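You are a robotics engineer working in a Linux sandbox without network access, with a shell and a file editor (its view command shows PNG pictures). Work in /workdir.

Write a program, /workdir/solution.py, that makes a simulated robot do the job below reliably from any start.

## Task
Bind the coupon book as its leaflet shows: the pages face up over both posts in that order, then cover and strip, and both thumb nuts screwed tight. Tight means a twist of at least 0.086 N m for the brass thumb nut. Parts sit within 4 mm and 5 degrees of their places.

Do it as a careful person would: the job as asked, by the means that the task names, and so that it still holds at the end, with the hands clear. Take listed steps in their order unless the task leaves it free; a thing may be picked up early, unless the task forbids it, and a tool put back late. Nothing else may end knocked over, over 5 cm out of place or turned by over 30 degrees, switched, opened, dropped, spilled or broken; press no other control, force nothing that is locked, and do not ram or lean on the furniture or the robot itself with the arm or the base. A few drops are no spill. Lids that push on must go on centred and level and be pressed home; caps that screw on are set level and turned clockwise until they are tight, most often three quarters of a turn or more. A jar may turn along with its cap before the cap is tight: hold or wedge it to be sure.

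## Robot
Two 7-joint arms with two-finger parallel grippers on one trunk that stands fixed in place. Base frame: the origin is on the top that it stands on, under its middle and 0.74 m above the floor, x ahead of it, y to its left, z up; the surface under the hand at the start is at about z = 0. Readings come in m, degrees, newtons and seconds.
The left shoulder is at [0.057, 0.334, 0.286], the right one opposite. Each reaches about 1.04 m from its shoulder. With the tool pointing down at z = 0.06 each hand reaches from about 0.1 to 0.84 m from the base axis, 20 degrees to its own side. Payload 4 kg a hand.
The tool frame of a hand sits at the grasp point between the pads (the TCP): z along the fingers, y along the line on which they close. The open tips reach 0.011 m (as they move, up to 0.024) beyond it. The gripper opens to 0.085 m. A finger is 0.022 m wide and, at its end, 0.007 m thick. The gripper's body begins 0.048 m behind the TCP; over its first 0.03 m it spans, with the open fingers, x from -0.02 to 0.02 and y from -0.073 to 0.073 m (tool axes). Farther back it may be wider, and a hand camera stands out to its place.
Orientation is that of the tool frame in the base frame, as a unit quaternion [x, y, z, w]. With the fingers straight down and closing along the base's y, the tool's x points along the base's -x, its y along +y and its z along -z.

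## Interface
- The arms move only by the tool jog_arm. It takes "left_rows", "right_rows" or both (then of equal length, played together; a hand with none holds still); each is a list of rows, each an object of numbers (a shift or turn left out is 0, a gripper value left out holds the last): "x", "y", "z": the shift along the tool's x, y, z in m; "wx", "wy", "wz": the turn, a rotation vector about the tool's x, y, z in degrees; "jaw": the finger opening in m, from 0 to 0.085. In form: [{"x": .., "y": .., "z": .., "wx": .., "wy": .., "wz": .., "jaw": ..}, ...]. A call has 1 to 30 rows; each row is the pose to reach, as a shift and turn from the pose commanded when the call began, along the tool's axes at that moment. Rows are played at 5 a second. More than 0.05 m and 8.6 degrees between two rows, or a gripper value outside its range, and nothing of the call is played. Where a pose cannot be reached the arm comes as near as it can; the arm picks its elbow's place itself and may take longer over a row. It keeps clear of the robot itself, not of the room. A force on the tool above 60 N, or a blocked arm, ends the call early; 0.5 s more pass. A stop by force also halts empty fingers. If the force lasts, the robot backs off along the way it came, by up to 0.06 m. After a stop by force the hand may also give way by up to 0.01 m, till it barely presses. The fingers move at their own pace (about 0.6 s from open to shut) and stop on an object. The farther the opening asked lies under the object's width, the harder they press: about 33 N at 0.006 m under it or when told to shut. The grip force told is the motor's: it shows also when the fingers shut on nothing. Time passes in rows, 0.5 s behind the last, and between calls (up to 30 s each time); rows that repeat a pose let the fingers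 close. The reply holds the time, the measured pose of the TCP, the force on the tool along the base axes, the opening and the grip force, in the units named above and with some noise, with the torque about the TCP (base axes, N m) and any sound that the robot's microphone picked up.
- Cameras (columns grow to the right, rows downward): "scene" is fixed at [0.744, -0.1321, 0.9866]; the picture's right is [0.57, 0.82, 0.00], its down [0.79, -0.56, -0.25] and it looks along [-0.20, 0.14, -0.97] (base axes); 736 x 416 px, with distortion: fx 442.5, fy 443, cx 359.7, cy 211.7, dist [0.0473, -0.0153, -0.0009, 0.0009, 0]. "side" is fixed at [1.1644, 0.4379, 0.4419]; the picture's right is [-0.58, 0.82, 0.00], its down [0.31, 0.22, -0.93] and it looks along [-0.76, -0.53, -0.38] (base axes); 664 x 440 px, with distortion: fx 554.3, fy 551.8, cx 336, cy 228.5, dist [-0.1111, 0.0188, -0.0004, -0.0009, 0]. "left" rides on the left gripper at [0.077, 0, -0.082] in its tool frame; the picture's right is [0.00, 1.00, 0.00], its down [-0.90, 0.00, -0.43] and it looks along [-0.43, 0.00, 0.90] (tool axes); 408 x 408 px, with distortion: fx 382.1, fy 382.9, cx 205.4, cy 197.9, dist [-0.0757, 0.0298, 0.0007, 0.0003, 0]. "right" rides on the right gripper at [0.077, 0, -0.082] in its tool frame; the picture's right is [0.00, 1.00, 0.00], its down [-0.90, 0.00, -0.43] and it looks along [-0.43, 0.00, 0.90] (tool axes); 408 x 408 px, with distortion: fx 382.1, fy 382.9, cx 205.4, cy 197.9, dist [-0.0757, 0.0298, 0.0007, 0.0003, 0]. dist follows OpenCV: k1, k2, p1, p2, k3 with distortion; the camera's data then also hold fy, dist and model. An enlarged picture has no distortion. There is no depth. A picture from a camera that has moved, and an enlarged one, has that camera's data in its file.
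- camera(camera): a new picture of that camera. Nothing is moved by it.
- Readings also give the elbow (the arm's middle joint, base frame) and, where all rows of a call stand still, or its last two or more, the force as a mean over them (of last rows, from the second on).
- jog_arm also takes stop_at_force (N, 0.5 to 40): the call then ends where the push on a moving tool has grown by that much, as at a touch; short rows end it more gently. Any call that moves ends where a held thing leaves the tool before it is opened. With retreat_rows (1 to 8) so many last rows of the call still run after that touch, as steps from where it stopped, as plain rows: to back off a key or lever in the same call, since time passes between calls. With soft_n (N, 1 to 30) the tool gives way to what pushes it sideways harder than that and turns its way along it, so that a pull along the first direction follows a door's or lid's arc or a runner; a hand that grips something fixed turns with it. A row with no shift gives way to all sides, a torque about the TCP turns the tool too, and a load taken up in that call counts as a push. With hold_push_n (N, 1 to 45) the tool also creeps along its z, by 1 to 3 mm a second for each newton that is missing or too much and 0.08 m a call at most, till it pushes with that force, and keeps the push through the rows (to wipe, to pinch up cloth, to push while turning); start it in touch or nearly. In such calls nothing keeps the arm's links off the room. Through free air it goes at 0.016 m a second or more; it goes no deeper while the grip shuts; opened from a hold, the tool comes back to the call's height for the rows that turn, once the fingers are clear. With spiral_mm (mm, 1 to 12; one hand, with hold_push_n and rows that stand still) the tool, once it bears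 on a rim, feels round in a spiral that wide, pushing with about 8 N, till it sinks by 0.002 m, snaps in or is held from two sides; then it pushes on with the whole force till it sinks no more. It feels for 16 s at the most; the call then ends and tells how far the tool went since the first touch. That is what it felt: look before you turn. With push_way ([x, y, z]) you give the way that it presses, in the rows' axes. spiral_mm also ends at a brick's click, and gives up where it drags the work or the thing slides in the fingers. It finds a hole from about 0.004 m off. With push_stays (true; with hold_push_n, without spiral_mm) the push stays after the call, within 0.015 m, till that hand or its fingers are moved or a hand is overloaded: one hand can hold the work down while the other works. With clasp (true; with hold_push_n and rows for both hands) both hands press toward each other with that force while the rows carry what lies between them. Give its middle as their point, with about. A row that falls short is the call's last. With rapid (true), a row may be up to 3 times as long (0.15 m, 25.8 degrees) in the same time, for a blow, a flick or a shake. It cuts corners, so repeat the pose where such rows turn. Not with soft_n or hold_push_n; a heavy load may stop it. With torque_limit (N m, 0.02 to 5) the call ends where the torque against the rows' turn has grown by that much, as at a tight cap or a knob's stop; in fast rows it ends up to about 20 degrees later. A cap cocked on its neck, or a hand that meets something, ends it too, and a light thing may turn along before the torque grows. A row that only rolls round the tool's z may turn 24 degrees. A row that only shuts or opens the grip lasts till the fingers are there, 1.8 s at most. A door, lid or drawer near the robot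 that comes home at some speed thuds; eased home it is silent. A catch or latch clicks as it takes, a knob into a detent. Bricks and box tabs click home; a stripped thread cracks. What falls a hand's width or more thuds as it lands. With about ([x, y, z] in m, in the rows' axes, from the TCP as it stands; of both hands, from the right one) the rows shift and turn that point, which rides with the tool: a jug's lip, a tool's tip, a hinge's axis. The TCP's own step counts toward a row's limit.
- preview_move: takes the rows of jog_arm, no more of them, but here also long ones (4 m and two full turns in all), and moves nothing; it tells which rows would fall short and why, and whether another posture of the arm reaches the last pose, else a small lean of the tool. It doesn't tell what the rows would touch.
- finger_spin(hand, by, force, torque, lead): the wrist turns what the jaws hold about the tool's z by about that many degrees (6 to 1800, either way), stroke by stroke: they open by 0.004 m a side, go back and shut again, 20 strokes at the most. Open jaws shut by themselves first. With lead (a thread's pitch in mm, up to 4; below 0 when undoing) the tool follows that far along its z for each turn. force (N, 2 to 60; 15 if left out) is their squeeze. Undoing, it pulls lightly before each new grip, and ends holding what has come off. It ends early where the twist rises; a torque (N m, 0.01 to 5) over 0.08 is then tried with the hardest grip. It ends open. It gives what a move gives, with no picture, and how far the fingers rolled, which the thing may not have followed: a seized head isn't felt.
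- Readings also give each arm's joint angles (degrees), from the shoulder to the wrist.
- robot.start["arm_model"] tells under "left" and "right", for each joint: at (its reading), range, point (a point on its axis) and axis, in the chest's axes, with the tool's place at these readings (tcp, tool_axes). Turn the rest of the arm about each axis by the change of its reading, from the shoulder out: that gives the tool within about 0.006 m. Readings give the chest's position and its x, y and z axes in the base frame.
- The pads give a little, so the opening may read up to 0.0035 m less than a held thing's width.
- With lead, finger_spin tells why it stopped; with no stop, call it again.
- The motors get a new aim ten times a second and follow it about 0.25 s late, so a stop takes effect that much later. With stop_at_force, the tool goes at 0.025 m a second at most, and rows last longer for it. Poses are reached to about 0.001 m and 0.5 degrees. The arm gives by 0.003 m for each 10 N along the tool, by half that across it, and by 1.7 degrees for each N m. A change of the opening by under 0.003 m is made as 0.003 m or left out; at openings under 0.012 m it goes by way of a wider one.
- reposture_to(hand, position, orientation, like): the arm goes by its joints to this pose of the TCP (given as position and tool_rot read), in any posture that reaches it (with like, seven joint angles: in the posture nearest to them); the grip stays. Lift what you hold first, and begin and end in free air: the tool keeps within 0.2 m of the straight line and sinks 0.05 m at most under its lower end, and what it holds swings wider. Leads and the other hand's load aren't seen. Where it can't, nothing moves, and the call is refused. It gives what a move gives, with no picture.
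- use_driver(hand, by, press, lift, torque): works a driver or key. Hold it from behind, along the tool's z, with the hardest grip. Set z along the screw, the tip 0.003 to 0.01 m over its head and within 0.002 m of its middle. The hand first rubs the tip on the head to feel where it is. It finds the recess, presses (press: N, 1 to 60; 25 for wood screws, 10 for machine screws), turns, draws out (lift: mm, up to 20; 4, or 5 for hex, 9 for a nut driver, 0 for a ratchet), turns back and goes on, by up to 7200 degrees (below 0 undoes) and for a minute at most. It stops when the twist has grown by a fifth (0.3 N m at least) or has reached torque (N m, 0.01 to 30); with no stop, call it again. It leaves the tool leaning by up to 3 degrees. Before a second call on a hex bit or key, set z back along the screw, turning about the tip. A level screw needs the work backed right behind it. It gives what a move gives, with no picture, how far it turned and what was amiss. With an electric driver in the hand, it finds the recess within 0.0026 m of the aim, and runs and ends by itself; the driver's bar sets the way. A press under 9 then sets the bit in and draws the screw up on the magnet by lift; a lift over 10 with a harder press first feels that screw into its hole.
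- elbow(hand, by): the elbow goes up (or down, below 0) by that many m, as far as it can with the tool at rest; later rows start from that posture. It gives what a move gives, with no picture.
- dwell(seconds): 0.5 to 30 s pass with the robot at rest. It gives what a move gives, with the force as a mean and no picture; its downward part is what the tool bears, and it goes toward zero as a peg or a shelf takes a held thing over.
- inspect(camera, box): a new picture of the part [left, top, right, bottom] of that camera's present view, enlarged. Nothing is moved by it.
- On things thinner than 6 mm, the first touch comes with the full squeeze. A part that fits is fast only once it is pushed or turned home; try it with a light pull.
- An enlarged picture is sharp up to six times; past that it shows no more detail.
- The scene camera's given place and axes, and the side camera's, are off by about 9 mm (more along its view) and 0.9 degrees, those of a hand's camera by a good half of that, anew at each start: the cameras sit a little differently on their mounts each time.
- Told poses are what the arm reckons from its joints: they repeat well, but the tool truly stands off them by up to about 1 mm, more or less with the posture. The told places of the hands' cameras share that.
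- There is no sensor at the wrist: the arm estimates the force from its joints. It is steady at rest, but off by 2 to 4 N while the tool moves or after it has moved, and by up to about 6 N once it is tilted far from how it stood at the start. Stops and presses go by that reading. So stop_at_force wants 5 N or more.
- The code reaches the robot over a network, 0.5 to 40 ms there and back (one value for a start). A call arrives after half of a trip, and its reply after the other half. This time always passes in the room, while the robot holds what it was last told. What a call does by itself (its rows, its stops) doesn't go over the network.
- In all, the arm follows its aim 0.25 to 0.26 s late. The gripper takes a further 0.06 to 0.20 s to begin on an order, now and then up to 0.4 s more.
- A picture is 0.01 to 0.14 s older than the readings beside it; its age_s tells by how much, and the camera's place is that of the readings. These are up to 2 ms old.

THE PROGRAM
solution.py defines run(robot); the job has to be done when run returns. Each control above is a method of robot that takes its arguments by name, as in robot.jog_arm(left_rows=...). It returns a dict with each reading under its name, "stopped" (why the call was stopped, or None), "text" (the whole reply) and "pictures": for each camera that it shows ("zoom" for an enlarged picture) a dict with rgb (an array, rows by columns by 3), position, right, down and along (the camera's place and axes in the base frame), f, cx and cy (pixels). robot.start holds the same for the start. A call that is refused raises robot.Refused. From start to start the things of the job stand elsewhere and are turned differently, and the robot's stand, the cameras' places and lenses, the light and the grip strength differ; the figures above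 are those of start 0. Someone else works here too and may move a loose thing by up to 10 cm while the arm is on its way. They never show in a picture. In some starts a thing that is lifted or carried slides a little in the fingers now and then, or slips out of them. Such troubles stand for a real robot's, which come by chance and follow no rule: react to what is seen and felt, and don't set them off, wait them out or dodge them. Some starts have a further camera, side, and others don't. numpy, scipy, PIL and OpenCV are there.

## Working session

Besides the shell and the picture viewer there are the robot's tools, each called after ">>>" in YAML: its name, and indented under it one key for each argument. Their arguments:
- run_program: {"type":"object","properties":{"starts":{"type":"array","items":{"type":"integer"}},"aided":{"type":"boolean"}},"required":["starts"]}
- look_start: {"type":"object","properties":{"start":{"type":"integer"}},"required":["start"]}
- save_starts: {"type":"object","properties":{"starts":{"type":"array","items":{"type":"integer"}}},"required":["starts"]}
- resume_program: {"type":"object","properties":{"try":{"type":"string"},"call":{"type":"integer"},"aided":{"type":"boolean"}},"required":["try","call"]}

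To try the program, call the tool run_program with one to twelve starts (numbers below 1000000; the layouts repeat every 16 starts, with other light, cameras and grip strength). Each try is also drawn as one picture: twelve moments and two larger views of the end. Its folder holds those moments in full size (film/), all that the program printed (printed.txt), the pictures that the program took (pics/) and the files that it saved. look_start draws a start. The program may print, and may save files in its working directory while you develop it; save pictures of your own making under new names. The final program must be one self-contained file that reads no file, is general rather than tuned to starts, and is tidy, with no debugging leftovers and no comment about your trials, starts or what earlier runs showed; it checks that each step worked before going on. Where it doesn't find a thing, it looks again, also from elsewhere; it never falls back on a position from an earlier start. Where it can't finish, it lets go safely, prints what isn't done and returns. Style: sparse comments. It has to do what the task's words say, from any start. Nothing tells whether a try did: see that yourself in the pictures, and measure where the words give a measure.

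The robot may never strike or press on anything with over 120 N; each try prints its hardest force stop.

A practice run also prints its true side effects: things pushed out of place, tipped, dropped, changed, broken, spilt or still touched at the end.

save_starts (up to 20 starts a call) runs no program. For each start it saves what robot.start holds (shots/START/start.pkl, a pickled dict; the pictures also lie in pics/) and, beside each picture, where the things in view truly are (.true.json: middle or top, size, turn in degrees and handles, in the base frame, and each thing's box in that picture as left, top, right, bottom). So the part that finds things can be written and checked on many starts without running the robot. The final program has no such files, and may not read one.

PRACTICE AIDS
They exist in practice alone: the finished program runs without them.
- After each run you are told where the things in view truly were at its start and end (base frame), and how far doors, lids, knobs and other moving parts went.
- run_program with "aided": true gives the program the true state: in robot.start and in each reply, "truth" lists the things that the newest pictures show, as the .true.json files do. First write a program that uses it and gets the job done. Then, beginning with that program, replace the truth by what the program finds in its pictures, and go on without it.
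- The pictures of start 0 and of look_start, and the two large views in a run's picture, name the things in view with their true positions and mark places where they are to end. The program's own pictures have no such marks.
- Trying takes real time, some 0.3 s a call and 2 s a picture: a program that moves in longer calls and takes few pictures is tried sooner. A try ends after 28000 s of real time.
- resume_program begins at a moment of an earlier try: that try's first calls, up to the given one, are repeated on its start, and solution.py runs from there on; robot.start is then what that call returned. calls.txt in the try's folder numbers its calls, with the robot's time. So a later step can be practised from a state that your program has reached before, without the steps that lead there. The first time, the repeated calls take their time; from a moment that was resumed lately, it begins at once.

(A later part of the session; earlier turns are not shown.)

```bash
cd /workdir && sed -n 1,430p dev/p3_task.py
```

```text
# ---------------------------------------------------------------- the job

CARRY = 0.085
# Tight is 0.086 N m. The lower ones are for fingers that slip before the first is reached.
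PROOF_TORQUES = (0.12, 0.105, 0.095)
# With a tip, the part is not yet fit for the posts: it is laid down again, the hand tipped so many degrees.
Grasp = namedtuple('Grasp', 'pose width cost tip')


class Unfinished(Exception):
    pass


def agreed_mount(views, poses, height):
    """Set the views' mount so that the poses seen in each become one, at the given height."""
    relative = [inverse(view.pose) @ T for view, T in zip(views, poses)]
    centre = np.mean([T[:2, 3] for T in poses], axis=0)

    def place(x):
        return level(centre + x[6:8], height, heading(poses[0]) + np.degrees(x[8]))

    def misfit(x):
        errors = [untwist(inverse(place(x)) @ view.told @ twist(x[:6]) @ T) for view, T in zip(views, relative)]
        return np.r_[(np.array(errors) * [1, 1, 0.3, 0.02, 0.02, 0.05]).ravel() / (0.3 * MM),
                     x[:3] / (6 * MM), x[3:6] / 0.012]

    x = least_squares(misfit, np.zeros(9), loss='soft_l1', x_scale=0.001).x
    views[0].mount[:] = x[:6]
    return place(x)


def see_back(view, near, span):
    """The back's pose, or None. The jig's blocks are easily taken for its ends, so the posts decide.

    A camera that is not yet calibrated sees it too near or too far, so other heights are tried as well.
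    """
    best, most = None, 0.48
    for z in near[2, 3] + np.array([0, 9, -9, 18, -18, 27, -27]) * MM:
        for (_, guess), x in itertools.product(view.spot(BACK, near[:2, 3], span, z), (0, 4, -4, 8, -8, 12, -12)):
            guess = guess @ turn('z', 180 * (guess[:2, 0] @ near[:2, 0] < 0))
            T, _ = fit(BACK, guess @ shift(x * MM), [view], reaches=(5, 4, 3, 2, 1.5), slack=(5, 10, 10, 1, 1, 15))
            T, met = fit(Posts(), T, [view], reaches=(1.5, 1.5, 1, 0.7, 0.7), slack=(3, 3, 3, 2, 2, 2))
            if met > most:
                best, most = T, met
            if most > 0.75:
                break
        if most > 0.66:
            break
    note('back view', None if best is None else best[:3, 3] * 1000, most)  # dev
    return best


def crossing(views, points):
    """Where the cameras' rays through these points come nearest to each other."""
    a, b = np.zeros((3, 3)), np.zeros(3)
    for view, point in zip(views, points):
        ray = point - view.pose[:3, 3]
        across = np.eye(3) - np.outer(ray, ray) / (ray @ ray)
        a, b = a + across, b + across @ point
    return np.linalg.solve(a + 0.001 * np.eye(3), b + 0.001 * np.mean(points, axis=0))


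def walnut_shows(view, T):
    """Whether the strip's colour is seen where it is thought to lie."""
    points = [[x * MM, y * MM, 0] for x in (-5, 0, 5) for y in (-26, -11, -7, -3, 3, 7, 11, 26)]
    hsv = cv2.cvtColor(view.sample(view.rgb, view.project(apply(T, points))[None]) / 255, cv2.COLOR_RGB2HSV)
    return np.mean((STRIP.layers(hsv)[0] > 0.2) & (abs(hsv[..., 0] - 16) < 11)) > 0.65


def best_small(part, starts, views):
    """The best credible fit of the strip or a nut from these starts, and the share of its edges met."""
    best, most = starts[0], 0.0
    for start in starts:
        T, _ = fit(part, start, views, reaches=(4, 4, 3, 3, 2.5, 2), slack=(6, 6, 10, 15, 20, 20))
        T, met = fit(part, T, views, reaches=(2.5, 2, 1.5, 1, 0.7), slack=(4, 4, 6, 12, 12, 12))
        if met > most and 2 * MM < T[2, 3] < 55 * MM and (part is NUT or all(walnut_shows(view, T) for view in views)):
            best, most = T, met
        if most > 0.85:
            break
    return best, most


def fit_small(part, views, guesses):
    """The pose of the strip or a nut that lies anyhow and is roughly seen at a guess in each view, or None."""
    centres = [T[:3, 3] for T in guesses]
    if part is STRIP:
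        first, second = map(heading, guesses)
        along = turn('z', first + wrap(2 * (second - first)) / 4)
        ways = [along @ turn('x', slope) @ turn('y', tip) for slope in (0, 22, -22, 45, -45) for tip in range(0, 180, 30)]
    else:
        ways = [np.eye(4)] + [turn('z', angle) @ turn('y', 90) for angle in range(0, 180, 30)]
    places = crossing(views, centres), np.mean(centres, axis=0)
    T, met = best_small(part, [shift(*place) @ way for way in ways for place in places], views)
    if part is STRIP and met:
        T, met = best_small(part, [T @ shift(y=y * MM) for y in (0, 3, -3, 6, -6, 10, -10)], views)
    note('fit', part.name, T[:3, 3] * 1000, heading(T, 1), lean(T), np.array([met]))  # dev
    if met < (0.6 if part is STRIP else 0.45):
        return None
    return T @ FLIP if T[2, 2] < 0 else T


def bore_shade(view, T):
    """How bright the middle of the nut's end that faces the camera is, against the ring around it."""
    end = np.sign(apply(inverse(T), view.pose[:3, 3])[2]) * NUT_BODY / 2
    rings = np.array([view.project(apply(T, at_height(circle(0, 0, r * MM, 24), end))) for r in (1.2, 4.4)])
    inner, outer = view.sample(view.rgb, rings)[..., 1] + 4
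    return float(np.median(inner / outer))


def fit_around(part, seat, view, slack, spread=0, lifts=(0,), reaches=(2, 1.5, 1, 0.7, 0.5)):
    """The part's best fit from starts up to spread mm round its seat and so many mm above it, and the share met."""
    best, most = seat, 0.0
    for x, y in sorted(itertools.product(range(-spread, spread + 1), repeat=2), key=np.linalg.norm):
        for z in lifts:
            T, met = fit(part, seat @ shift(x * MM, y * MM, z * MM), [view], reaches=reaches, slack=slack)
            if met > most:
                best, most = T, met
        if most > 0.72:
            break
    note('around', part.name, apply(inverse(seat), best[:3, 3]) * 1000, lean(best), most, (x, y))  # dev
    return best, most


def from_above(T, yaw, x, depth, width):
    """The upright tool, x mm ahead of the part's middle and with its fingertips depth mm below it."""
    return upright(T[:2, 3], T[2, 3] - depth * MM + tip_reach(width), yaw) @ shift(x * MM)


def sheet_grasps(part, T):
    reach = tip_reach(WIDTH)
    for x, depth in itertools.product((46, 40, 32, 22), (7.5, 5)):
        G = T @ shift(x * MM, 0, part.thick / 2 + reach - depth * MM) @ FLIP
        yield Grasp(G, WIDTH, abs(x - 46) / 20 + (7.5 - depth) / 4, None)
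    # A sheet that lies flat is only caught by the corners of the pads.
    for x, tip in itertools.product((48, 38, 25, 10), (17, -15)):
        G = T @ shift(x * MM, 0, -part.thick / 2 - 0.5 * MM) @ FLIP @ turn('y', tip)
        yield Grasp(G @ shift(np.sign(tip) * 11 * MM, 0, -reach), WIDTH, 1.5 + abs(x - 48) / 20 + (tip < 0) / 4, None)


def strip_grasps(part, T):
    for yaw in heading(T, 1) + np.array([-90, 90]):
        for x in (0, 3, -3, 6, -6):
            if lean(T) < 15:
                G = T @ turn('z', yaw - heading(T, 1) + 90) @ FLIP @ shift(x * MM, 0, 2.5 * MM - tip_reach(WIDTH))
                yield Grasp(G, WIDTH, abs(x) / 8, None)
            elif abs(T[2, 1]) < 0.2 and (lean(T) > 75 or abs(wrap(yaw - heading(T, 2))) < 90):
                yield Grasp(from_above(T, yaw, x, 4.5, WIDTH), WIDTH, abs(x - 3) / 8, np.clip(lean(T) - 40, 0, 62))
        # With an end propped up or hemmed in, it is first moved by its sides.
        width = part.length if abs(T[2, 0]) < 0.7 else part.thick
        for x in (0, 8, -8, 16, -16):
            yield Grasp(from_above(T, yaw + 90, x, 2.5, width), width, 5 + abs(x) / 16, 0)


def nut_grasps(part, T):
    around = np.arange(0, 360, 15)
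    if lean(T) < 20:
        for yaw, x in itertools.product(around, (0, -2, 2, -4, 4, -6, 6)):
            yield Grasp(from_above(T, yaw, x, 3, part.width), part.width, abs(x) / 8, None)
        return
    for yaw in [heading(T, 2)] if lean(T) < 160 else around[::2]:
        for x in (5, 3, 1, -1):
            yield Grasp(from_above(T, yaw, x, 5, part.width), part.width, abs(x - 5) / 8, np.clip(lean(T) - 28, 0, 62))
    # In a tight place any grip will do to move it out.
    for side, x in itertools.product((0, 90, 180, 270), (0, 5, -5, 9, -9)):
        width = NUT_HEIGHT if side % 180 and lean(T) < 160 else part.width
        yield Grasp(from_above(T, heading(T, 2) + side, x, 4, width), width, 5 + abs(x) / 8, 0)


def grasps(part, T, far=False):
    """The ways to take the part. A small one that lies far out may be fetched nearer with the hand leaning."""
    for grasp in (nut_grasps if part is NUT else strip_grasps if part is STRIP else sheet_grasps)(part, T):
        yield grasp
        reach = tip_reach(grasp.width)
        for tip in (-25, -15, 15, 25) if far and part in SMALL else ():
            corner = grasp.pose @ shift(-np.sign(tip) * 7 * MM, 0, reach) @ turn('y', tip)
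            yield Grasp(corner @ shift(np.sign(tip) * 11 * MM, 0, -reach), grasp.width, grasp.cost + 1 + abs(tip) / 25,
                        min((grasp.tip or 0) + tip, 62))


class Binder:
    def __init__(self, robot):
        self.robot = robot
        self.hands = [Hand(robot, 'left'), Hand(robot, 'right')]
        # The site is where the book lay at first; the board and the leaflet are reckoned from it.
        self.site = self.book = None
        self.stack = BOARD_TOP + BACK.thick
        self.scene_error = np.zeros(2)
        self.scene_views, self.loose, self.homes = [], [], {}
        self.top, self.carried, self.book_checked = BACK, None, False
        self.to_do = PAGES + [COVER, STRIP, NUT, NUT]

    # ---- getting about

    def unfold(self, hand):
        """Turn the wrist over, so that it can roll far both ways from how it works."""
        hand.lift(HIGH + 0.02)
        for goal in (hand.rest, shift(0.08, -0.06 * hand.side, 0.03) @ hand.rest, raised(hand.rest, 0.08)):
            try:
                hand.call('reposture_to', position=goal[:3, 3].tolist(), like=[-45, 15, -45, 85, -160, -85, -15],
                          orientation=Rotation.from_matrix(goal[:3, :3]).as_quat().tolist())
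            except self.robot.Refused:
                continue
            if not hand.folded():
                hand.parked = hand.move(hand.rest)
                return
        raise Unfinished(f'the {hand.name} arm could not take its working posture')

    def gate(self, z):
        """Over the book, where a hand can rise and sink clear of the leaflet."""
        return upright(apply(self.site, [-0.03, 0, 0]), z, heading(self.site))

    def park(self, hand):
        if not hand.parked:
            hand.lift(CARRY)
            hand.parked = hand.move(self.gate(0.2), self.gate(HIGH - 0.03), hand.rest, jaw=0.085, step=48 * MM)
        if not hand.parked or hand.folded():
            self.unfold(hand)

    def travel(self, hand, goal, jaw=None):
        """Bring the hand to goal over the top of everything on the board."""
        for other in self.hands:
            if other is not hand or hand.folded() and not hand.holds():
                self.park(other)
        if hand.parked:
            hand.parked = False
            hand.move(self.gate(HIGH - 0.03), self.gate(0.2), step=48 * MM)
        up = [raised(T, CARRY - T[2, 3]) for T in (hand.aim, goal) if T[2, 3] < CARRY - MM]
        return hand.move(*up, goal, jaw=jaw, step=25 * MM if hand.holds() else 40 * MM)

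    def peer(self, hand, point, z, yaw):
        """Bring the open hand over point for a look, but not so near the leaflet that its camera could brush it."""
        beyond = max(0, apply(inverse(self.site), point)[0] - 0.105)
        self.travel(hand, hand.hover(point[:2] - beyond * self.site[:2, 0], z, yaw), jaw=0.085)

    def nearest_hand(self, T):
        def cost(hand):
            reach = apart(T[:2, 3], hand.shoulder)
            return reach + ramp(reach, 0.7, 0.76) - 0.04 * (not hand.parked) + 0.06 * hand.misses

        return min(self.hands, key=cost)

    def obstacles(self, beside):
        """Boxes that the hand keeps off, as (pose, half sizes)."""
        site, book = (level(T[:2, 3], 0, heading(T)) for T in (self.site, self.book))
        boxes = [(site, (1, 1, 0)), (site @ shift(-0.03), (0.17, 0.4, BOARD_TOP)), (book, (0.079, 0.037, JIG_TOP)),
                 (book, (0.077, 0.033, self.stack)), (book @ shift(HOLE_X), (8 * MM, 0.027, self.stack + STRIP.thick)),
                 (site @ shift(0.15) @ turn('y', 27) @ shift(0.1, 0, 0.15), (0.1, 0.35, 0.16))]
        boxes += [(book @ shift(*hole), (NUT_RADIUS, NUT_RADIUS, 0.055)) for hole in BACK.holes]
        boxes += [(level(T[:2, 3], 0, heading(T)), (0.045, 0.021, BATTEN_TOP)) for T in self.homes.values()]
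        boxes += [(shift(*xy), (9 * MM, 9 * MM, BOARD_TOP + 15 * MM)) for xy in self.loose if apart(xy, beside) > 14 * MM]
        return boxes

    def clearance(self, T, jaws, beside):
        """The least distance between the hand at T and the things round the part at beside."""
        body = [[x, y, -0.048] for x in (-0.02, 0.02) for y in (-0.073, 0, 0.073)]
        body += [[x, y, z] for x, z in ((0.06, -0.08), (0.1, -0.07), (0.11, -0.095)) for y in (-0.03, 0.03)]
        body += [[*xy, z] for xy in circle(0, 0, 0.05, 8) for z in (-0.15, -0.23, -0.33)]
        body += [[x, y * (max(jaws) / 2 + 0.02), -0.01] for x in (-0.013, 0.013) for y in (-1, 1)]
        points = np.vstack([apply(T, body)] + [fingertips(T, jaw) for jaw in jaws])
        least = np.inf
        for box, half in self.obstacles(beside):
            local = apply(inverse(box), points)
            out = abs(local) - half
            # Only a box's top counts, and standing just above it is no fault.
            above = local[:, 2] - half[2]
            out[:, 2] = above + 6 * MM * (above > 0)
            least = min(least, out.max(1).min())
        return least

    def headroom(self, points):
        """How far these points of an arm are above the least height at which it passes the leaflet."""
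        x, y, z = apply(inverse(self.site), points).T
        return np.where((x < 0.4) & (abs(y) < 0.33), z - np.minimum(0.325, 2 * x - 0.15), 1).min()

    # ---- finding

    def scene(self, point=None, size=None):
        for hand in self.hands:
            self.park(hand)
        lens = self.robot.start['pictures']['scene']
        box = [0, 0, *lens['rgb'].shape[1::-1]]
        if point is not None:
            box = zoom_box(lens, apply(inverse(View(lens).pose), point), size)
        picture = self.robot.inspect(camera='scene', box=box)['pictures']['zoom']
        keep_picture(None, picture)  # dev
        view = View(picture)
        view.told = shift(*-self.scene_error) @ view.told
        return view

    def workspace(self, points):
        """The board and the table round it as far as a hand reaches, without the leaflet and the floor."""
        x, y, _ = np.moveaxis(apply(inverse(self.site), points), -1, 0)
        reach = np.min([np.linalg.norm(points[..., :2] - hand.shoulder, axis=-1) for hand in self.hands], axis=0)
        return (x > -0.235) & (x < 0.15) & (abs(y) < 0.55) & (reach > 0.2) & (reach < 0.85)

    def find_book(self):
        for _ in range(2):
            view = self.scene()
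            for _, T in view.spot(BACK, (0.45, 0), 0.45, BOARD_TOP + BACK.thick / 2, count=3, cell=4 * MM):
                pages = [view.spot(page, T[:2, 3], 0.35, BATTEN_TOP, cell=4 * MM) for page in PAGES[:3]]
                if sum(found[0][1][:2, 0] @ T[:2, 0] for found in pages if found) < 0:
                    T = T @ turn('z', 180)
                self.site = self.book = T
                left, right = self.hands
                if self.calibrate(right) and (self.calibrate(left) or self.calibrate(left)):
                    self.scene_error = T[:2, 3] - self.book[:2, 3]
                    view.told = shift(*-self.scene_error) @ view.told
                    self.scene_views = [view]
                    return
        raise Unfinished('the back with its posts was not found')

    def calibrate(self, hand):
        """Look at the back from several sides: this gives the camera's true place, and the posts'."""
        height = BOARD_TOP + BACK.thick / 2
        book, views, poses = self.book, [], []
        hand.mount[:] = 0
        for x, y, z, roll in ((0, 0, 0.14, 0), (0, 0, 0.11, 80), (0, 0, 0.11, -80), (-0.01, 0.04, 0.11, 0),
                              (0.008, 0, 0.07, 0), (0, 0, 0.12, 45), (0, 0, 0.12, -45)):
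            goal = upright(apply(book, [x, y, 0]), z, heading(book))
            roll = np.clip(hand.roll(goal) + roll, -130, 170) - hand.roll(goal)
            self.travel(hand, goal @ turn('z', hand.side * roll), jaw=0.085)
            view = hand.look()
            T = see_back(view, book, 0.07 if views else 0.12)
            if T is not None:
                views.append(view)
                poses.append(T)
                book = level(T[:2, 3], T[2, 3], heading(T)) if len(views) == 1 else book
            if len(views) == 5 or roll and not views:
                break
        if len(views) < 4:
            return False
        T = agreed_mount(views, poses, height)
        T, met = fit(Posts(), T, views, reaches=(1.5, 1, 0.7, 0.7, 0.5), slack=(5, 5, 0.05, 0.1, 0.1, 5), calibrate=True)
        note('mount', hand.name, hand.mount[:3] * 1000, np.degrees(hand.mount[3:]), T[:3, 3] * 1000, heading(T), met)  # dev
        self.site = self.book = hand.book = level(T[:2, 3], height, heading(T))
        return met > 0.45

    def follow_book(self, hand):
        """The board is loose: look whether the book still lies where it did."""
        self.travel(hand, self.gate(0.13), jaw=0.085)
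        view = hand.look()
        if self.top is BACK:
            T = see_back(view, self.book, 0.12)
        else:
            T = self.fit_sheet(self.top, view, self.book[:2, 3], 0.12, self.stack - self.top.thick / 2)
        note('book', None if T is None else ((T - hand.book)[:2, 3] * 1000, heading(inverse(hand.book) @ T)))  # dev
        self.book_checked = T is not None
        if T is None:
            return
        self.book = level(T[:2, 3], self.book[2, 3], heading(T))
        for either in self.hands:
            if max(map(apart, apply(self.book, BACK.holes), apply(either.book, BACK.holes))) > 2 * MM:
                either.book = self.book

    def candidates(self, part, fresh, tried=()):
        """Where the scene camera sees something like the part, likeliest first."""
        def likelihood(score, T):
            x, y, _ = apply(inverse(self.book), T[:3, 3])
            doubts = sum(apart(T[:2, 3], xy) < 0.025 for xy in tried) + 2 * (part is NUT and self.by_post(T, 0.022))
            return score * 0.45 ** (doubts + int(abs(x + 0.03) > 0.17 or abs(y) > 0.4 or BACK.box(x, y, 10 * MM)))

        small = part in SMALL
        spots = [apply(self.site, [-0.04, y, 0]) for y in ((0, -0.3, 0.3) if small else (0,))]
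        if fresh or len(self.scene_views) != len(spots):
            self.scene_views = [self.scene(spot, 0.42 if small else 1.0) for spot in spots]
        found = []
        for view, spot in zip(self.scene_views, spots):
            found += view.spot(part, spot, 0.26 if small else 0.5, 0.016, self.workspace, count=4,
                               cell=None if small else 4 * MM)
        places = []
        for score, T in sorted(found, key=lambda pair: -likelihood(*pair)):
            if all(apart(T[:2, 3], other[:2, 3]) > 16 * MM for other in places):
                places.append(T)
                note('candidate', part.name, round(score, 2), round(likelihood(score, T), 2), T[:3, 3] * 1000, heading(T))  # dev
        return places

    def guesses(self, part, near):
        """Places to look for the part, each with how far round it. Things get moved, so the scene is seen anew."""
        if near is not None:
            yield near, 0.08
        tried = []
        for attempt in range(6):
            places = self.candidates(part, attempt > 0 or near is not None or part in SMALL, tried)
            if part in SMALL:
                self.loose = [T[:2, 3] for T in self.candidates(NUT, False)[:2]]
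            if places:
                tried.append(places[0][:2, 3])
                yield places[0], 0.05
        for y, x in itertools.product((0, 0.13, -0.13, 0.26, -0.26, 0.39, -0.39), (0.05, -0.05, -0.16)):
            if self.workspace(apply(self.site, [x, y, 0])):
                yield self.site @ shift(x, y), 0.09

    def find(self, part, near):
        """The hand that is over the part, and the part's pose as that hand sees it."""
        for guess, span in self.guesses(part, near):
            hand = self.nearest_hand(guess)
            T = self.measure_small(hand, part, guess, span) if part in SMALL else self.measure_sheet(hand, part, guess)
            if T is not None:
                return hand, T
        raise Unfinished(f'the {part.name} was not found')

    def fit_sheet(self, part, view, centre, span, height=BATTEN_TOP):
        best, most = None, 0.5
        for _, guess in view.spot(part, centre, span, height, self.workspace):
            other_way = guess @ shift(2 * part.mark[:, 0].mean()) @ turn('z', 180)
            for start, dz in itertools.product((guess, other_way), (0, -9 * MM, 12 * MM)):
                T, _ = fit(part, view.slide(start, height + dz), [view], reaches=(8, 7, 6, 5, 4, 3), slack=[14] * 6)
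                T, met = fit(part, T, [view], reaches=(4, 3, 2, 1.5, 1, 0.7), slack=[10] * 6)
                note('sheet', part.name, T[:3, 3] * 1000, heading(T), lean(T), met)  # dev
                if met > most:
                    best, most = T, met
                if most > 0.75:
                    break
        return best

    def measure_sheet(self, hand, part, guess):
        for _ in range(2):
            self.peer(hand, guess[:3, 3], 0.13, heading(guess))
            view = hand.look()
            T = self.fit_sheet(part, view, guess[:2, 3], 0.11)
            if T is None or apart(T[:2, 3], guess[:2, 3]) < 0.035:
                return T
            guess = T
        return T

    def measure_small(self, hand, part, guess, span):
        self.peer(hand, guess[:3, 3] - 0.025 * self.site[:3, 0], 0.12, heading(self.site))
        wide = hand.look()
```

```bash
cd /workdir && sed -n 431,860p dev/p3_task.py
```

```text
        seen = [(score, self.onto_book(wide, T))
                for score, T in wide.spot(part, guess[:2, 3], span, 0.014, self.workspace, count=4)]
        note('small', part.name, [(round(s, 2), T[:3, 3] * 1000) for s, T in seen])  # dev
        seen.sort(key=lambda pair: 3 * apart(pair[1][:2, 3], guess[:2, 3]) - pair[0])
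        for score, rough in seen[:3 if self.by_post(guess, 0.06) else 2]:
            T, views = self.from_both_sides(hand, part, rough, 40)
            if T is None and score > 0.45:
                T, views = self.from_both_sides(hand, part, rough, 100)
            if T is not None and part is STRIP:
                return T
            if T is not None and not self.by_post(T, 8 * MM):
                return self.open_end_down(hand, T, views)
        return None

    def from_both_sides(self, hand, part, rough, angle):
        """The small part's pose, or None, and the two close views that gave it."""
        size, stray = (0.1, 0.02) if part is STRIP else (0.07, 0.013)
        views, guesses = [], []
        for side in (-angle, angle):
            views.append(self.look_from(hand, rough[:3, 3], heading(self.site) + side, size))
            spotted = views[-1].spot(part, rough[:2, 3], stray, rough[2, 3])
            if not spotted:
                return None, views
            guesses.append(spotted[0][1])
        return fit_small(part, views, guesses) if apart(*(view.pose[:2, 3] for view in views)) > 0.03 else None, views

    def onto_book(self, view, T):
        """Where a small part that is seen at T lies, if the book is under it."""
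        high = view.slide(T, self.stack + 5 * MM)
        return high if BACK.box(*apply(inverse(self.book), high[:3, 3])[:2]) else T

    def by_post(self, T, reach):
        return min(apart(T[:2, 3], post) for post in apply(self.book, BACK.holes)) < reach

    def look_from(self, hand, point, yaw, size):
        """A close picture of point, with the camera out toward yaw."""
        self.peer(hand, apply(level(point, 0, yaw), [-0.01, 0, 0]), max(CARRY, point[2] + 0.05), yaw)
        return hand.look(point, size)

    def open_end_down(self, hand, T, views):
        """Turn the nut's frame so that its bore lies on the -z side."""
        if lean(T) < 45:
            shades = [bore_shade(view, T) for view in views]
            note('shade top', shades)  # dev
            return T @ FLIP if min(shades) < 0.6 else T
        ends = sorted((T, T @ FLIP), key=lambda end: hand.strain(upright(T[:2, 3], 0, heading(end, 2))))
        shades = []
        for end in ends:
            ahead = apply(end, [0, 0, 0.016])
            if ahead[2] < self.stack and BACK.box(*apply(inverse(self.book), ahead)[:2]):
                # The book hides this end: it is the open one unless the other is.
                shades.append(0.7)
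                continue
            view = self.look_from(hand, ahead, heading(end, 2), 0.08)
            shades.append(bore_shade(view, fit(NUT, end, [view], reaches=(1.5, 1, 0.7), slack=(1, 1, 1, 3, 3, 3))[0]))
            note('shade end', shades)  # dev
            if shades[-1] < 0.5:
                break
        return ends[int(np.argmin(shades))] @ FLIP

    # ---- picking up

    def pick(self, hand, part, T, attempt):
        """Take the part and lift it. Gives the grasp and the part's pose in the tool's frame, which may be None."""
        options = []
        for grasp in grasps(part, T, apart(T[:2, 3], hand.shoulder) > EASY_REACH):
            room = self.clearance(grasp.pose, (grasp.width, grasp.width + 11 * MM), T[:2, 3])
            crowding = 2 * ramp(-room, -4 * MM, 0) + 6 * ramp(-room, -1 * MM, 4 * MM)
            options.append((hand.strain(grasp.pose) + grasp.cost + crowding, crowding, grasp))
        least = min(crowding for _, crowding, _ in options)
        options = [grasp for _, crowding, grasp in sorted(options, key=lambda option: option[0]) if crowding < least + 5]
        grasp = options[2 * (attempt // 2) % len(options)]
        G, opening = grasp.pose, grasp.width + 11 * MM
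        note('grasp', part.name, G[:3, 3] * 1000, heading(G), lean(G @ FLIP), 'room', self.clearance(G, (grasp.width, opening), T[:2, 3]) * 1000, 'roll', hand.roll(G), 'of', len(options), grasp[1:])  # dev
        back_off = (22 if part in SMALL else 16) * MM
        if not self.travel(hand, G @ shift(z=-back_off), jaw=opening):
            return grasp, None
        seen, met = fit(part, T, [hand.look_at(part, T)], reaches=(2, 1.5, 1, 0.7), slack=(1.5, 1.5, 1.5, 2, 2, 2))
        note('still there', (seen - T)[:3, 3] * 1000, met)  # dev
        if met < 0.35 and attempt % 3 < 2:
            return grasp, None
        if met > 0.6:
            G, T = (shift(*(seen - T)[:2, 3]) @ pose for pose in (G, T))
        hand.anchor()
        # The open fingers are shorter: go as deep as they will be when shut, to feel the ground.
        growth = tip_reach(grasp.width) - tip_reach(opening)
        if hand.feel(G @ shift(z=3 * MM - back_off), G @ shift(z=growth)):
            hand.move(G)
        else:
            short = -apply(inverse(G), hand.pose[:3, 3])[2] + growth
            note('touched early', short * 1000)  # dev
            if short > 4 * MM:
                hand.move(G @ shift(z=-back_off - 10 * MM))
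                return grasp, None
            hand.move(G @ shift(z=-short))
        if not hand.clasp(grasp.width):
            hand.let_go()
            return grasp, None
        held = inverse(hand.pose) @ T
        held[1, 3] = 0
        self.carried = hand, part, held
        hand.move(raised(hand.aim, 15 * MM), step=8 * MM)
        return grasp, held if hand.holds() else None

    def held_pose(self, hand, part, held, views):
        """How the part lies in the fingers now: its pose in the tool's frame, or None."""
        if not hand.holds():
            return None
        slack = (3, 1, 1.5, 3, 3, 3) if part in SMALL else (6, 2, 6, 3, 8, 3)
        best, most = None, 0.4
        for tip, x, z in itertools.product((0, -12, 12), (0, -4, 4, -9, 9), (0, 3, -3)):
            start = shift(x * MM, 0, z * MM) @ shift(*held[:3, 3]) @ turn('y', tip) @ shift(*-held[:3, 3]) @ held
            T, met = fit(part, hand.pose @ start, views, reaches=(3, 2, 1.5, 1, 0.7, 0.5), slack=slack)
            worth = met - 0.02 * np.hypot(x, z) - 0.005 * abs(tip)
            if worth > most:
                best, most = T, worth
            if met > 0.72 and best is T:
                break
        if best is None:
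            return None
        best = inverse(hand.pose) @ best
        if part is NUT:
            # The fingers hide its sides, so its distance can't be seen.
            sight = best[:3, 3] - apply(inverse(hand.pose), views[0].pose[:3, 3])
            best[:3, 3] += sight * (held[2, 3] - best[2, 3]) / sight[2]
        note('held', part.name, best[:3, 3] * 1000, np.degrees(untwist(best @ FLIP)[3:]), most, (x, z, tip), 'was', held[:3, 3] * 1000)  # dev
        return best

    def resting_places(self, hand, part, held, tip):
        """Tool poses that set the held part on the board with the hand tipped so far, best first."""
        spots = [(x, y) for x in (-0.13, -0.11, -0.15) for y in (0, 0.03, -0.03)] if part in SMALL else []
        spots += [(x, hand.side * y) for x in (-0.08, 0.0) for y in (-0.31, 0.31)]
        options = [(0, self.homes[part] @ inverse(held))] if part in self.homes else []
        for x, y in spots:
            spot = apply(self.site, [x, y, 0])
            room = min([apart(spot, xy) for xy in self.loose if apart(xy, hand.pose[:2, 3]) > 20 * MM] + [0.06])
            for yaw in heading(self.site) + np.arange(0, 360, 15 if tip else 30 if part in SMALL else 360):
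                G = upright(spot, 0, yaw) @ turn('y', tip)
                G = shift(*(spot - apply(G, held[:3, 3]))[:2]) @ G
                lowest = min(fingertips(G, hand.width)[:, 2].min() - 2 * MM, apply(G @ held, part.hull)[:, 2].min())
                G = raised(G, BOARD_TOP - lowest)
                room_hand = self.clearance(G, (hand.width, hand.width + 11 * MM), hand.pose[:2, 3])
                # Tipped outward the wrist would straighten, and tipped inward reach its end.
                wrist = abs(tip) / 60 * abs(abs(wrap(yaw - hand.bearing(G))) - 105) / 30
                crowding = 8 * ramp(-room_hand, -7 * MM, 0) + 4 * ramp(-room, -0.06, -0.03)
                crowding += 8 * ramp(-self.headroom(hand.links(G)), -10 * MM, 20 * MM)
                again = 0 if tip else min(hand.strain(grasp.pose) + grasp.cost for grasp in grasps(part, G @ held))
                options.append((hand.strain(G) + wrist + crowding + again + abs(y), G))
        options.sort(key=lambda option: option[0])
        note('places', np.array([cost for cost, _ in options[:8]]))  # dev
        return [G for _, G in options]

    def lay_down(self, hand, part, held, tip=0.0):
        """Put the held part back, or on a free spot of the board. Gives where it lies."""
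        rise = 0.06 + 0.04 * abs(tip) / 60
        for G in self.resting_places(hand, part, held, tip)[:16]:
            over, above = upright(G[:2, 3], CARRY, heading(G, 1) + 90), raised(G, rise)
            note('lay', G[:3, 3] * 1000, heading(over), hand.roll(G), self.headroom(hand.links(G)) * 1000)  # dev
            if not hand.holds():
                break
            if not self.travel(hand, over) or not hand.reaches(above, G):
                continue
            clear = hand.move(above, step=25 * MM)
            if tip:
                elbow = np.array(hand.reply[hand.name + '_elbow']) - [0, 0, 0.55 * rise]
                clear &= self.headroom(hand.links(G, elbow)) > -5 * MM
                note('headroom', self.headroom(hand.links(G, elbow)) * 1000, elbow * 1000)  # dev
            if clear and hand.move(raised(G, 35 * MM), raised(G, 12 * MM), step=25 * MM):
                hand.wait()
                hand.feel(raised(G, -6 * MM), force=7, step=2 * MM)
                hand.move(raised(hand.aim, 0.4 * MM))
                hand.grip(hand.width + 8 * MM)
                hand.move(hand.aim @ shift(z=-25 * MM), above, over, step=25 * MM)
                return level(apply(G, held[:3, 3]), 0, heading(self.site))
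            hand.move(above, over)
        if not hand.holds():
            return level(hand.pose[:2, 3], 0, heading(self.site))
        if tip:
            return self.lay_down(hand, part, held)
        raise Unfinished(f'no place was found to put the {part.name} down')

    # ---- binding

    def sight_posts(self, hand, view, posts):
        """The posts' tips as this view has them, for the back has some play in its jig. None if they don't show."""
        ends = Posts(posts)
        T, met = fit_around(ends, hand.book, view, (1.5, 1.5, 0.7, 0.3, 0.1, 1), 3, reaches=(1.5, 1.2, 1, 0.7, 0.5, 0.4))
        return apply(T, ends.tips) if met > 0.55 else None

    def look_at_posts(self, hand, part):
        close = hand.look(apply(hand.book, Posts().tips).mean(0), 0.08)
        return [close] if part in SMALL else [close, hand.look(settled=True)]

    def over(self, hand, part, held, tips, gap):
        """The tool's pose that holds the part level, its holes this far above the tips."""
        T = level(tips.mean(0), tips[:, 2].mean() + part.thick / 2 + gap, heading(hand.book))
        if part is NUT:
            return T @ turn('z', -90 - heading(inverse(held), 1)) @ inverse(held)
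        T = level(T[:2, 3], T[2, 3], np.degrees(np.arctan2(*(tips[1] - tips[0])[1::-1])) - 90)
        G = T @ shift(-part.holes[0, 0]) @ inverse(held)
        return T @ turn('z', 180) @ inverse(held) if part is STRIP and G[:2, 0] @ T[:2, 0] < 0 else G

    def align(self, hand, part, held, posts):
        """Sight the held part and the posts together, and come down to just above them.

        Gives the part's pose in the tool's frame, the posts' tips and the tool's pose at first touch.
        """
        expected = apply(hand.book, Posts(posts).tips)
        aside = shift(*(-12 * MM * hand.book[:3, 0]))
        for _ in range(4):
            if not self.travel(hand, aside @ self.over(hand, part, held, expected, 14 * MM)):
                return None
            views = self.look_at_posts(hand, part)
            before, held = held, self.held_pose(hand, part, held, views)
            if held is None or lean(held @ FLIP) > 30:
                return None
            self.carried = hand, part, held
            change = untwist(inverse(before) @ held)
            if np.linalg.norm(change[:3]) < 3 * MM and np.linalg.norm(change[3:5]) < 0.05:
                break
        tips = self.sight_posts(hand, views[0], posts)
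        if tips is None and not self.book_checked:
            return None
        tips = expected if tips is None else tips
        hand.book = shift(*(tips - expected).mean(0)[:2]) @ hand.book
        touch = self.over(hand, part, held, tips, 0)
        for gap in (8, 5, 2.5):
            hand.anchor()
            if not hand.move(raised(touch, gap * MM), step=5 * MM):
                return None
        hand.anchor()
        return held, tips, touch

    def thread(self, hand, part, held, posts):
        """Lower the held part over the posts, and let go if it is over them."""
        for _ in range(3):
            aligned = self.align(hand, part, held, posts)
            if aligned is None:
                return
            held, tips, touch = aligned
            if part is NUT:
                self.lower_nut(hand, touch)
            # A nut is never lifted again: if the thread has hold of it, the book would come along.
            if part is NUT or self.lower_plate(hand, part, held, tips, touch):
                hand.let_go()
                return
            hand.move(raised(touch, 10 * MM), step=8 * MM)

    def lower_plate(self, hand, part, held, tips, touch):
        top = tips[:, 2].mean()
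        room = fingertips(touch, part.width)[:, 2].min() - max(self.stack, JIG_TOP) - MM
        hand.feel(raised(touch, 0.7 * MM), raised(touch, -min(top - self.stack - 0.5 * MM, room)), force=7, step=2.5 * MM)
        held = self.held_pose(hand, part, held, [hand.look_at(part, shift(*tips.mean(0)), 0.08)])
        if held is None:
            return False
        holes = apply(hand.pose @ held, part.holes)
        sunk = top - holes[:, 2].max() + part.thick / 2
        note('sunk', sunk * 1000, 'holes', (holes.mean(0) - tips.mean(0))[:2] * 1000)  # dev
        return sunk > 2.2 * MM and apart(holes.mean(0), tips.mean(0)) < 2.5 * MM

    def lower_nut(self, hand, touch):
        """Over its post the nut sinks about 3 mm. If it stands on the post's tip, the hand feels round."""
        hand.feel(raised(touch, 0.7 * MM), step=1.5 * MM)
        # The thread taking hold may end the first push early.
        for _ in range(2):
            hand.feel(raised(touch, -7 * MM), force=7, step=1.5 * MM)
            note('sunk', (touch - hand.pose)[2, 3] * 1000)  # dev
            if not hand.holds() or touch[2, 3] - hand.pose[2, 3] > 1.9 * MM:
                return
        hand.search(3)

    def seat(self, hand, part):
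        """Where the plate belongs."""
        return level(apply(hand.book, [HOLE_X - part.holes[0, 0], 0, 0]), self.stack + part.thick / 2, heading(hand.book))

    def sight_plate(self, hand, part):
        """The pose of a plate that was let go on or near the book, or None."""
        seat = self.seat(hand, part)
        self.travel(hand, upright(apply(hand.book, [0.03, 0, 0]), CARRY, heading(seat)), jaw=0.085)
        view = hand.look_at(part, seat)
        if part is STRIP:
            T, met = fit_around(STRIP, seat, view, (3, 3, 5, 5, 5, 3), 1, lifts=(0, 4, 8))
            return T if met > 0.5 and walnut_shows(view, T) else self.measure_small(hand, part, seat, 0.04)
        T = self.fit_sheet(part, view, seat[:2, 3], 0.05, seat[2, 3])
        return self.measure_sheet(hand, part, seat) if T is None else T

    def seated(self, hand, part):
        """Whether the plate lies over both posts. It is pressed down if it hangs."""
        for _ in range(3):
            T = self.sight_plate(hand, part)
            if T is None:
                return False
            holes = apply(inverse(self.seat(hand, part)) @ T, part.holes)
            off = holes[holes[:, 1].argsort()] - part.holes
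            note('seated', part.name, off.ravel() * 1000, lean(T))  # dev
            if abs(off[:, :2]).max() > 2.5 * MM:
                return False
            if off[:, 2].max() < 1.8 * MM and lean(T) < 3:
                return True
            spot = apply(hand.book, [HOLE_X - (0 if part is STRIP else 0.016), 0, 0])
            press = upright(spot, self.stack + part.thick + tip_reach(0), heading(hand.book))
            self.travel(hand, raised(press, 35 * MM), jaw=0.0)
            hand.feel(raised(press, -2 * MM), force=8)
            hand.move(raised(press, 35 * MM))
        return False

    def nut_gap(self, hand, post):
        """How far the nut on this post stands above the strip, or None if there is none."""
        for yaw in (0, 40, -40):
            if yaw:
                self.follow_book(hand)
            seat = self.seat(hand, STRIP)
            self.travel(hand, upright(seat[:2, 3], CARRY + 10 * MM, heading(seat) + yaw), jaw=0.085)
            view = hand.look(raised(seat, 5 * MM)[:3, 3], 0.08)
            strip, met = fit_around(STRIP, seat, view, (1.5, 1.5, 0.5, 0.5, 0.5, 1.5), 3)
            if met < 0.45:
                continue
            hand.book = level(apply(strip, [-HOLE_X, 0, 0]), hand.book[2, 3], heading(strip))
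            seat = strip @ shift(*STRIP.holes[post]) @ shift(z=(STRIP.thick + NUT_HEIGHT) / 2)
            T, met = fit_around(NUT, seat, view, (0.7, 0.7, 3, 2, 2, 1), lifts=(0, 2, 4, 7))
            if met > 0.45 and apart(T[:2, 3], seat[:2, 3]) < 2.5 * MM:
                return T[2, 3] - seat[2, 3]
        return None

    def spin(self, hand, post, by, torque, force=40):
        """Turn the nut on this post. True if its twist rose to the torque."""
        G = upright(apply(hand.book, BACK.holes[post]), self.stack + STRIP.thick + 4 * MM + tip_reach(NUT.width), 0)
        roll = 50 - 80 * hand.side * np.sign(by)
        G = G @ turn('z', hand.side * (roll - hand.roll(G)))
        if apart(hand.aim[:2, 3], G[:2, 3]) > 4 * MM or hand.aim[2, 3] > G[2, 3] + 10 * MM:
            self.travel(hand, raised(G, 22 * MM), jaw=NUT.width + 10 * MM)
            hand.anchor()
            if not hand.feel(raised(G, 16 * MM), G):
                hand.move(raised(G, 22 * MM))
                return False
        else:
            hand.unwind(roll)
            hand.move(G)
        hand.anchor()
        hand.move(G)
        reply = hand.call('finger_spin', by=by, force=force, torque=torque, lead=0.8 * np.sign(by))
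        note('spin', by, torque, reply.get('fingers rolled'), reply['stopped'], hand.pose[:3, 3] * 1000, lean(hand.pose @ FLIP), reply[hand.name + '_joint angles'], reply['time_s'])  # dev
        hand.unwind(np.clip(hand.wound(), -100, 180))
        return 'twist' in (reply['stopped'] or '')

    def tighten(self, hand, post):
        """Run the nut down and tighten it. False if it is not on the post."""
        jammed = False
        for torque in PROOF_TORQUES:
            if self.nut_gap(hand, post) is None:
                return False
            if jammed:
                self.spin(hand, post, -200, 0.25)
            stopped = any(self.spin(hand, post, 720, torque, force=15) for _ in range(4))
            if stopped:
                self.spin(hand, post, 60, 0.15)
            gap = self.nut_gap(hand, post)
            jammed = stopped and gap is not None and gap > 2.5 * MM
            if stopped and gap is not None and not jammed:
                return True
        raise Unfinished('a thumb nut would not screw tight')

    def fetch(self, part, near, attempt):
        """Pick the part up lying level, standing it up first if need be. Gives (hand, held, place)."""
        for _ in range(5):
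            hand, T = self.find(part, near)
            on_battens = abs(T[2, 3] - BATTEN_TOP - part.thick / 2) < 1.5 * MM and lean(T) < 2
            if part not in SMALL and on_battens and apart(T[:2, 3], self.book[:2, 3]) > 0.07:
                self.homes[part] = T
            grasp, held = self.pick(hand, part, T, attempt)
            if held is None or grasp.tip is None:
                return hand, held, T
            near = self.lay_down(hand, part, held, grasp.tip)
        return hand, None, near

    def bind(self, part, posts):
        """Put the part on the posts, trying again wherever it has got to. Gives the hand that did it."""
        near, self.book_checked = None, False
        for hand in self.hands:
            hand.misses = 0
        for attempt in range(12):
            hand, held, near = self.fetch(part, near, attempt)
            if held is None:
                hand.misses += 1
                continue
            self.thread(hand, part, held, posts)
            if hand.holds():
                hand.lift(CARRY)
                near = self.lay_down(*self.carried)
            else:
                near = level(apply(hand.pose, held[:3, 3]), 0, heading(self.site))
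                if self.tighten(hand, *posts) if part is NUT else self.seated(hand, part):
                    self.to_do.remove(part)
                    return hand
            self.follow_book(hand)
        raise Unfinished(f'the {part.name} would not go over the posts')

    def run(self):
        for hand in self.hands:
            self.unfold(hand)
        self.find_book()
        for sheet in PAGES + [COVER]:
            self.bind(sheet, [0, 1])
            self.top, self.stack = sheet, self.stack + sheet.thick
        self.bind(STRIP, [0, 1])
        self.bind(NUT, [0])
        hand = self.bind(NUT, [1])
        # The second nut may have taken some load off the first.
        if not (self.spin(hand, 0, 60, PROOF_TORQUES[0]) or self.tighten(hand, 0)):
            raise Unfinished('the first thumb nut could not be confirmed tight')

    def withdraw(self):
        """Put down what is still held, and take both hands away."""
        if self.carried and self.carried[0].holds():
            self.carried[0].lift(CARRY)
            self.lay_down(*self.carried)
        for hand in self.hands if self.site is not None else ():
            self.park(hand)


def run(robot):
    binder = Binder(robot)
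    for step in (binder.run, binder.withdraw):
        try:
            step()
        except (Unfinished, robot.Refused) as trouble:
            print('Stopped:', trouble)
    if binder.to_do:
        print('Not bound:', ', '.join(part.name for part in binder.to_do))
```

```bash
cd /workdir && cat dev/p9_dev.py dev/build.sh dev/t_scene.py dev/load.py dev/x2.py /tmp/ed.py dev/sum.sh; ls shots | tr '\n' ' '; ls runs | tail -50 | tr '\n' ' '
```

```text
import pickle as _pk
np.set_printoptions(precision=2, suppress=True, linewidth=250)
_LOG = open('log.txt', 'w'); _N = [0]
def note(*a):
    print(*[round(float(x), 3) if isinstance(x, (float, np.floating)) else x for x in a], file=_LOG, flush=True)
def keep_picture(hand, picture):
    _N[0] += 1
    note('  picture', _N[0])
    _pk.dump(dict({k: v for k, v in picture.items() if k != 'rgb'}, hand=hand and (hand.name, hand.mount.copy(), hand.pose, hand.jaw)), open(f'v{_N[0]:03d}.pkl', 'wb'))
    cv2.imwrite(f'v{_N[0]:03d}.png', picture['rgb'][:, :, ::-1])
_seen = set()
def watch(reply):
    for line in reply['text'].split('\n'):
        if ('hardest' in line or 'sound' in line or 'heard' in line) and line not in _seen:
            note('WATCH', reply['time_s'], line)
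            if 'hardest' in line: _seen.add(line)
#!/bin/bash
# build.sh dev [extra] | final
cd /workdir
if [ "$1" = final ]; then cat dev/p1_vision.py dev/p2_hand.py dev/p3_task.py | grep -v '# dev$' > solution.py
else cat dev/p1_vision.py dev/p2_hand.py dev/p3_task.py dev/p9_dev.py $2 > solution.py; fi
python3 -c "import ast;ast.parse(open('solution.py').read())" && wc -l solution.py
import sys,pickle,json,time; sys.path.insert(0,'dev')
from p1_vision import *
np.set_printoptions(precision=2,suppress=True,linewidth=170)
def und(p):
    K=np.array([[p['f'],0,p['cx']],[0,p['fy'],p['cy']],[0,0,1]]); K2=K.copy(); K2[1,1]=p['f']
    return dict(p,rgb=cv2.undistort(p['rgb'],K,p['dist'],None,K2))
for s in range(16):
    v=View(und(pickle.load(open(f'shots/{s}/start.pkl','rb'))['pictures']['scene']))
    th=json.load(open(f'shots/{s}/pics/000_scene.true.json'))['things']
    line=f'{s:2d} '; t0=time.time()
    for part in PAGES+[COVER,BACK]:
        t=[t for t in th if part.name.split()[0] in t['name']][0]
        part.enough=-9
        f=v.spot(part,(0.45,0),0.48,0.02,count=5,cell=4*MM)
        good=[x for x in f if apart(x[1][:2,3],t['centre'])<0.04]; bad=[x for x in f if apart(x[1][:2,3],t['centre'])>0.06]
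        line+=f"{part.name[:3]} {good[0][0] if good else 0:.2f}/{bad[0][0] if bad else -1:.2f} {wrap(heading(good[0][1])-t['yaw']-90) if good else 0:4.0f}|"
    print(line,round(time.time()-t0,1))
import pickle, cv2, numpy as np
exec(open('/workdir/dev/p1_vision.py').read()); exec(open('/workdir/dev/p2_hand.py').read())
def watch(r): pass
def note(*a): print(*[round(float(x), 3) if isinstance(x, (float, np.floating)) else x for x in a])
exec(open('/workdir/dev/p3_task.py').read())
np.set_printoptions(precision=2, suppress=True, linewidth=250)
def load(run, n, mount=None):
    p = pickle.load(open(f'/workdir/runs/{run}/v{n:03d}.pkl', 'rb'))
    p['rgb'] = cv2.imread(f'/workdir/runs/{run}/v{n:03d}.png')[:, :, ::-1].copy()
    h = p['hand']
    v = View(p, (h[1].copy() if mount is None else mount), h[2], h[3]) if h else View(p)
    v.raw = p['rgb']
    return v
def draw(view, pts, img=None, col=(0,255,0), k=1):
    if img is None: img = cv2.resize(view.raw[:, :, ::-1].copy(), None, fx=k, fy=k, interpolation=cv2.INTER_CUBIC)
    for u in view.project(np.asarray(pts)):
        cv2.circle(img, tuple(int(round(((c + 0.5) * k - 0.5) * 16)) for c in u), 16, col, -1, cv2.LINE_AA, 4)
    return img
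def edge_pts(part, view, T):
    eye = apply(inverse(T), view.pose[:3, 3])
    return apply(T, part.edges(eye, np.linalg.norm(eye) / view.f)[0])
def load5(start, name, mount):
    from scipy.spatial.transform import Rotation
    p = pickle.load(open(f'/workdir/runs/005_start{start}/{name}.pkl', 'rb'))
    t = p.get('tool'); tool = None
    if t:
        tool = shift(*t[0]); tool[:3, :3] = t[1]
    v = View(p, mount, tool, t[2] if t else None); v.raw = p['rgb']
    return v


_look = Binder.look_at_posts
_count = {}
def _dropping(self, hand, part):
    rng = self.__dict__.setdefault('rng', np.random.default_rng(int(self.robot.start['pictures']['scene']['rgb'].sum()) % 100000))
    if 'due' not in self.__dict__:
        self.due = {PAGES[rng.integers(7)].name: {0}, 'cover': {0} if rng.random() < 0.4 else (), 'strip': {0} if rng.random() < 0.6 else (), 'nut': {int(rng.integers(2))}}
    if hand.aim[2, 3] > 0.07 and self.__dict__.pop('fresh', False):
        k = _count[part.name] = _count.get(part.name, -1) + 1
        if k in self.due.get(part.name, ()):
            off = rng.uniform(-1, 1, 2) * [0.02, 0.035] - [0.012, 0] if rng.random() < 0.6 else rng.uniform(-1, 1, 2) * [0.008, 0.012]
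            note('INJECT drop', part.name, off * 1000)
            hand.move(shift(*(hand.book[:3, :2] @ off)) @ hand.aim)
            hand.grip(part.width + 8 * MM); hand.wait(); hand.move(raised(hand.aim, 0.02)); hand.grip(part.width - 6 * MM)
    return _look(self, hand, part)
Binder.look_at_posts = _dropping
_thread = Binder.thread
def _fresh(self, *a):
    self.fresh = True
    return _thread(self, *a)
Binder.thread = _fresh
def sub(path, old, new, count=1):
    s = open(path).read()
    assert s.count(old) >= 1, (path, old)
    if count == 1: assert s.count(old) == 1, (path, old, s.count(old))
    open(path, 'w').write(s.replace(old, new))
def between(path, start, end, new):
    s = open(path).read()
    a = s.index(start); b = s.index(end, a)
    open(path, 'w').write(s[:a] + new + s[b:])
P1, P2, P3 = ['/workdir/dev/' + n for n in ('p1_vision.py', 'p2_hand.py', 'p3_task.py')]
#!/bin/bash
# short view of a log
grep -v "^  move.* $\|picture\|  grip.* $\|back view\|^candidate" /workdir/runs/$1/log.txt | sed 's/array//g; s/np.float64//g; s/  */ /g; s/: the force on the tool changed.*/ force/; s/\[ /[/g; s/ \]/]/g' | cut -c1-${2:-170}
0 1 10 11 12 123457 13 14 15 2 2001 2002 2003 2004 2005 2006 2007 2008 2009 2010 2011 2012 2013 2014 2015 2016 2017 2018 2019 2020 2021 2022 2023 2024 2025 2026 2027 2028 2029 2030 2031 2032 2033 2034 2035 2036 2037 2038 240014 3 31337 4 412333 5 500002 6 634575 7 777780 8 9 999983 024_start7 024_start77 025_start61 025_start7 026_start64 026_start66 026_start67 026_start69 026_start7 026_start70 027_start64 027_start66 027_start69 027_start7 029_start109608 029_start120809 029_start132010 029_start143211 029_start20000 029_start31201 029_start42402 029_start53603 029_start64804 029_start76005 029_start87206 029_start98407 030_start1612 030_start1629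 030_start1646 030_start1663 030_start1671 030_start1690 030_start1700 030_start1720 030_start1739 030_start1745 030_start1763 030_start1785 031_start178024 031_start289136 031_start301212 031_start390242 031_start412333 031_start501350 031_start523454 031_start612469 031_start634575 031_start745687 031_start856794 031_start967908 
```

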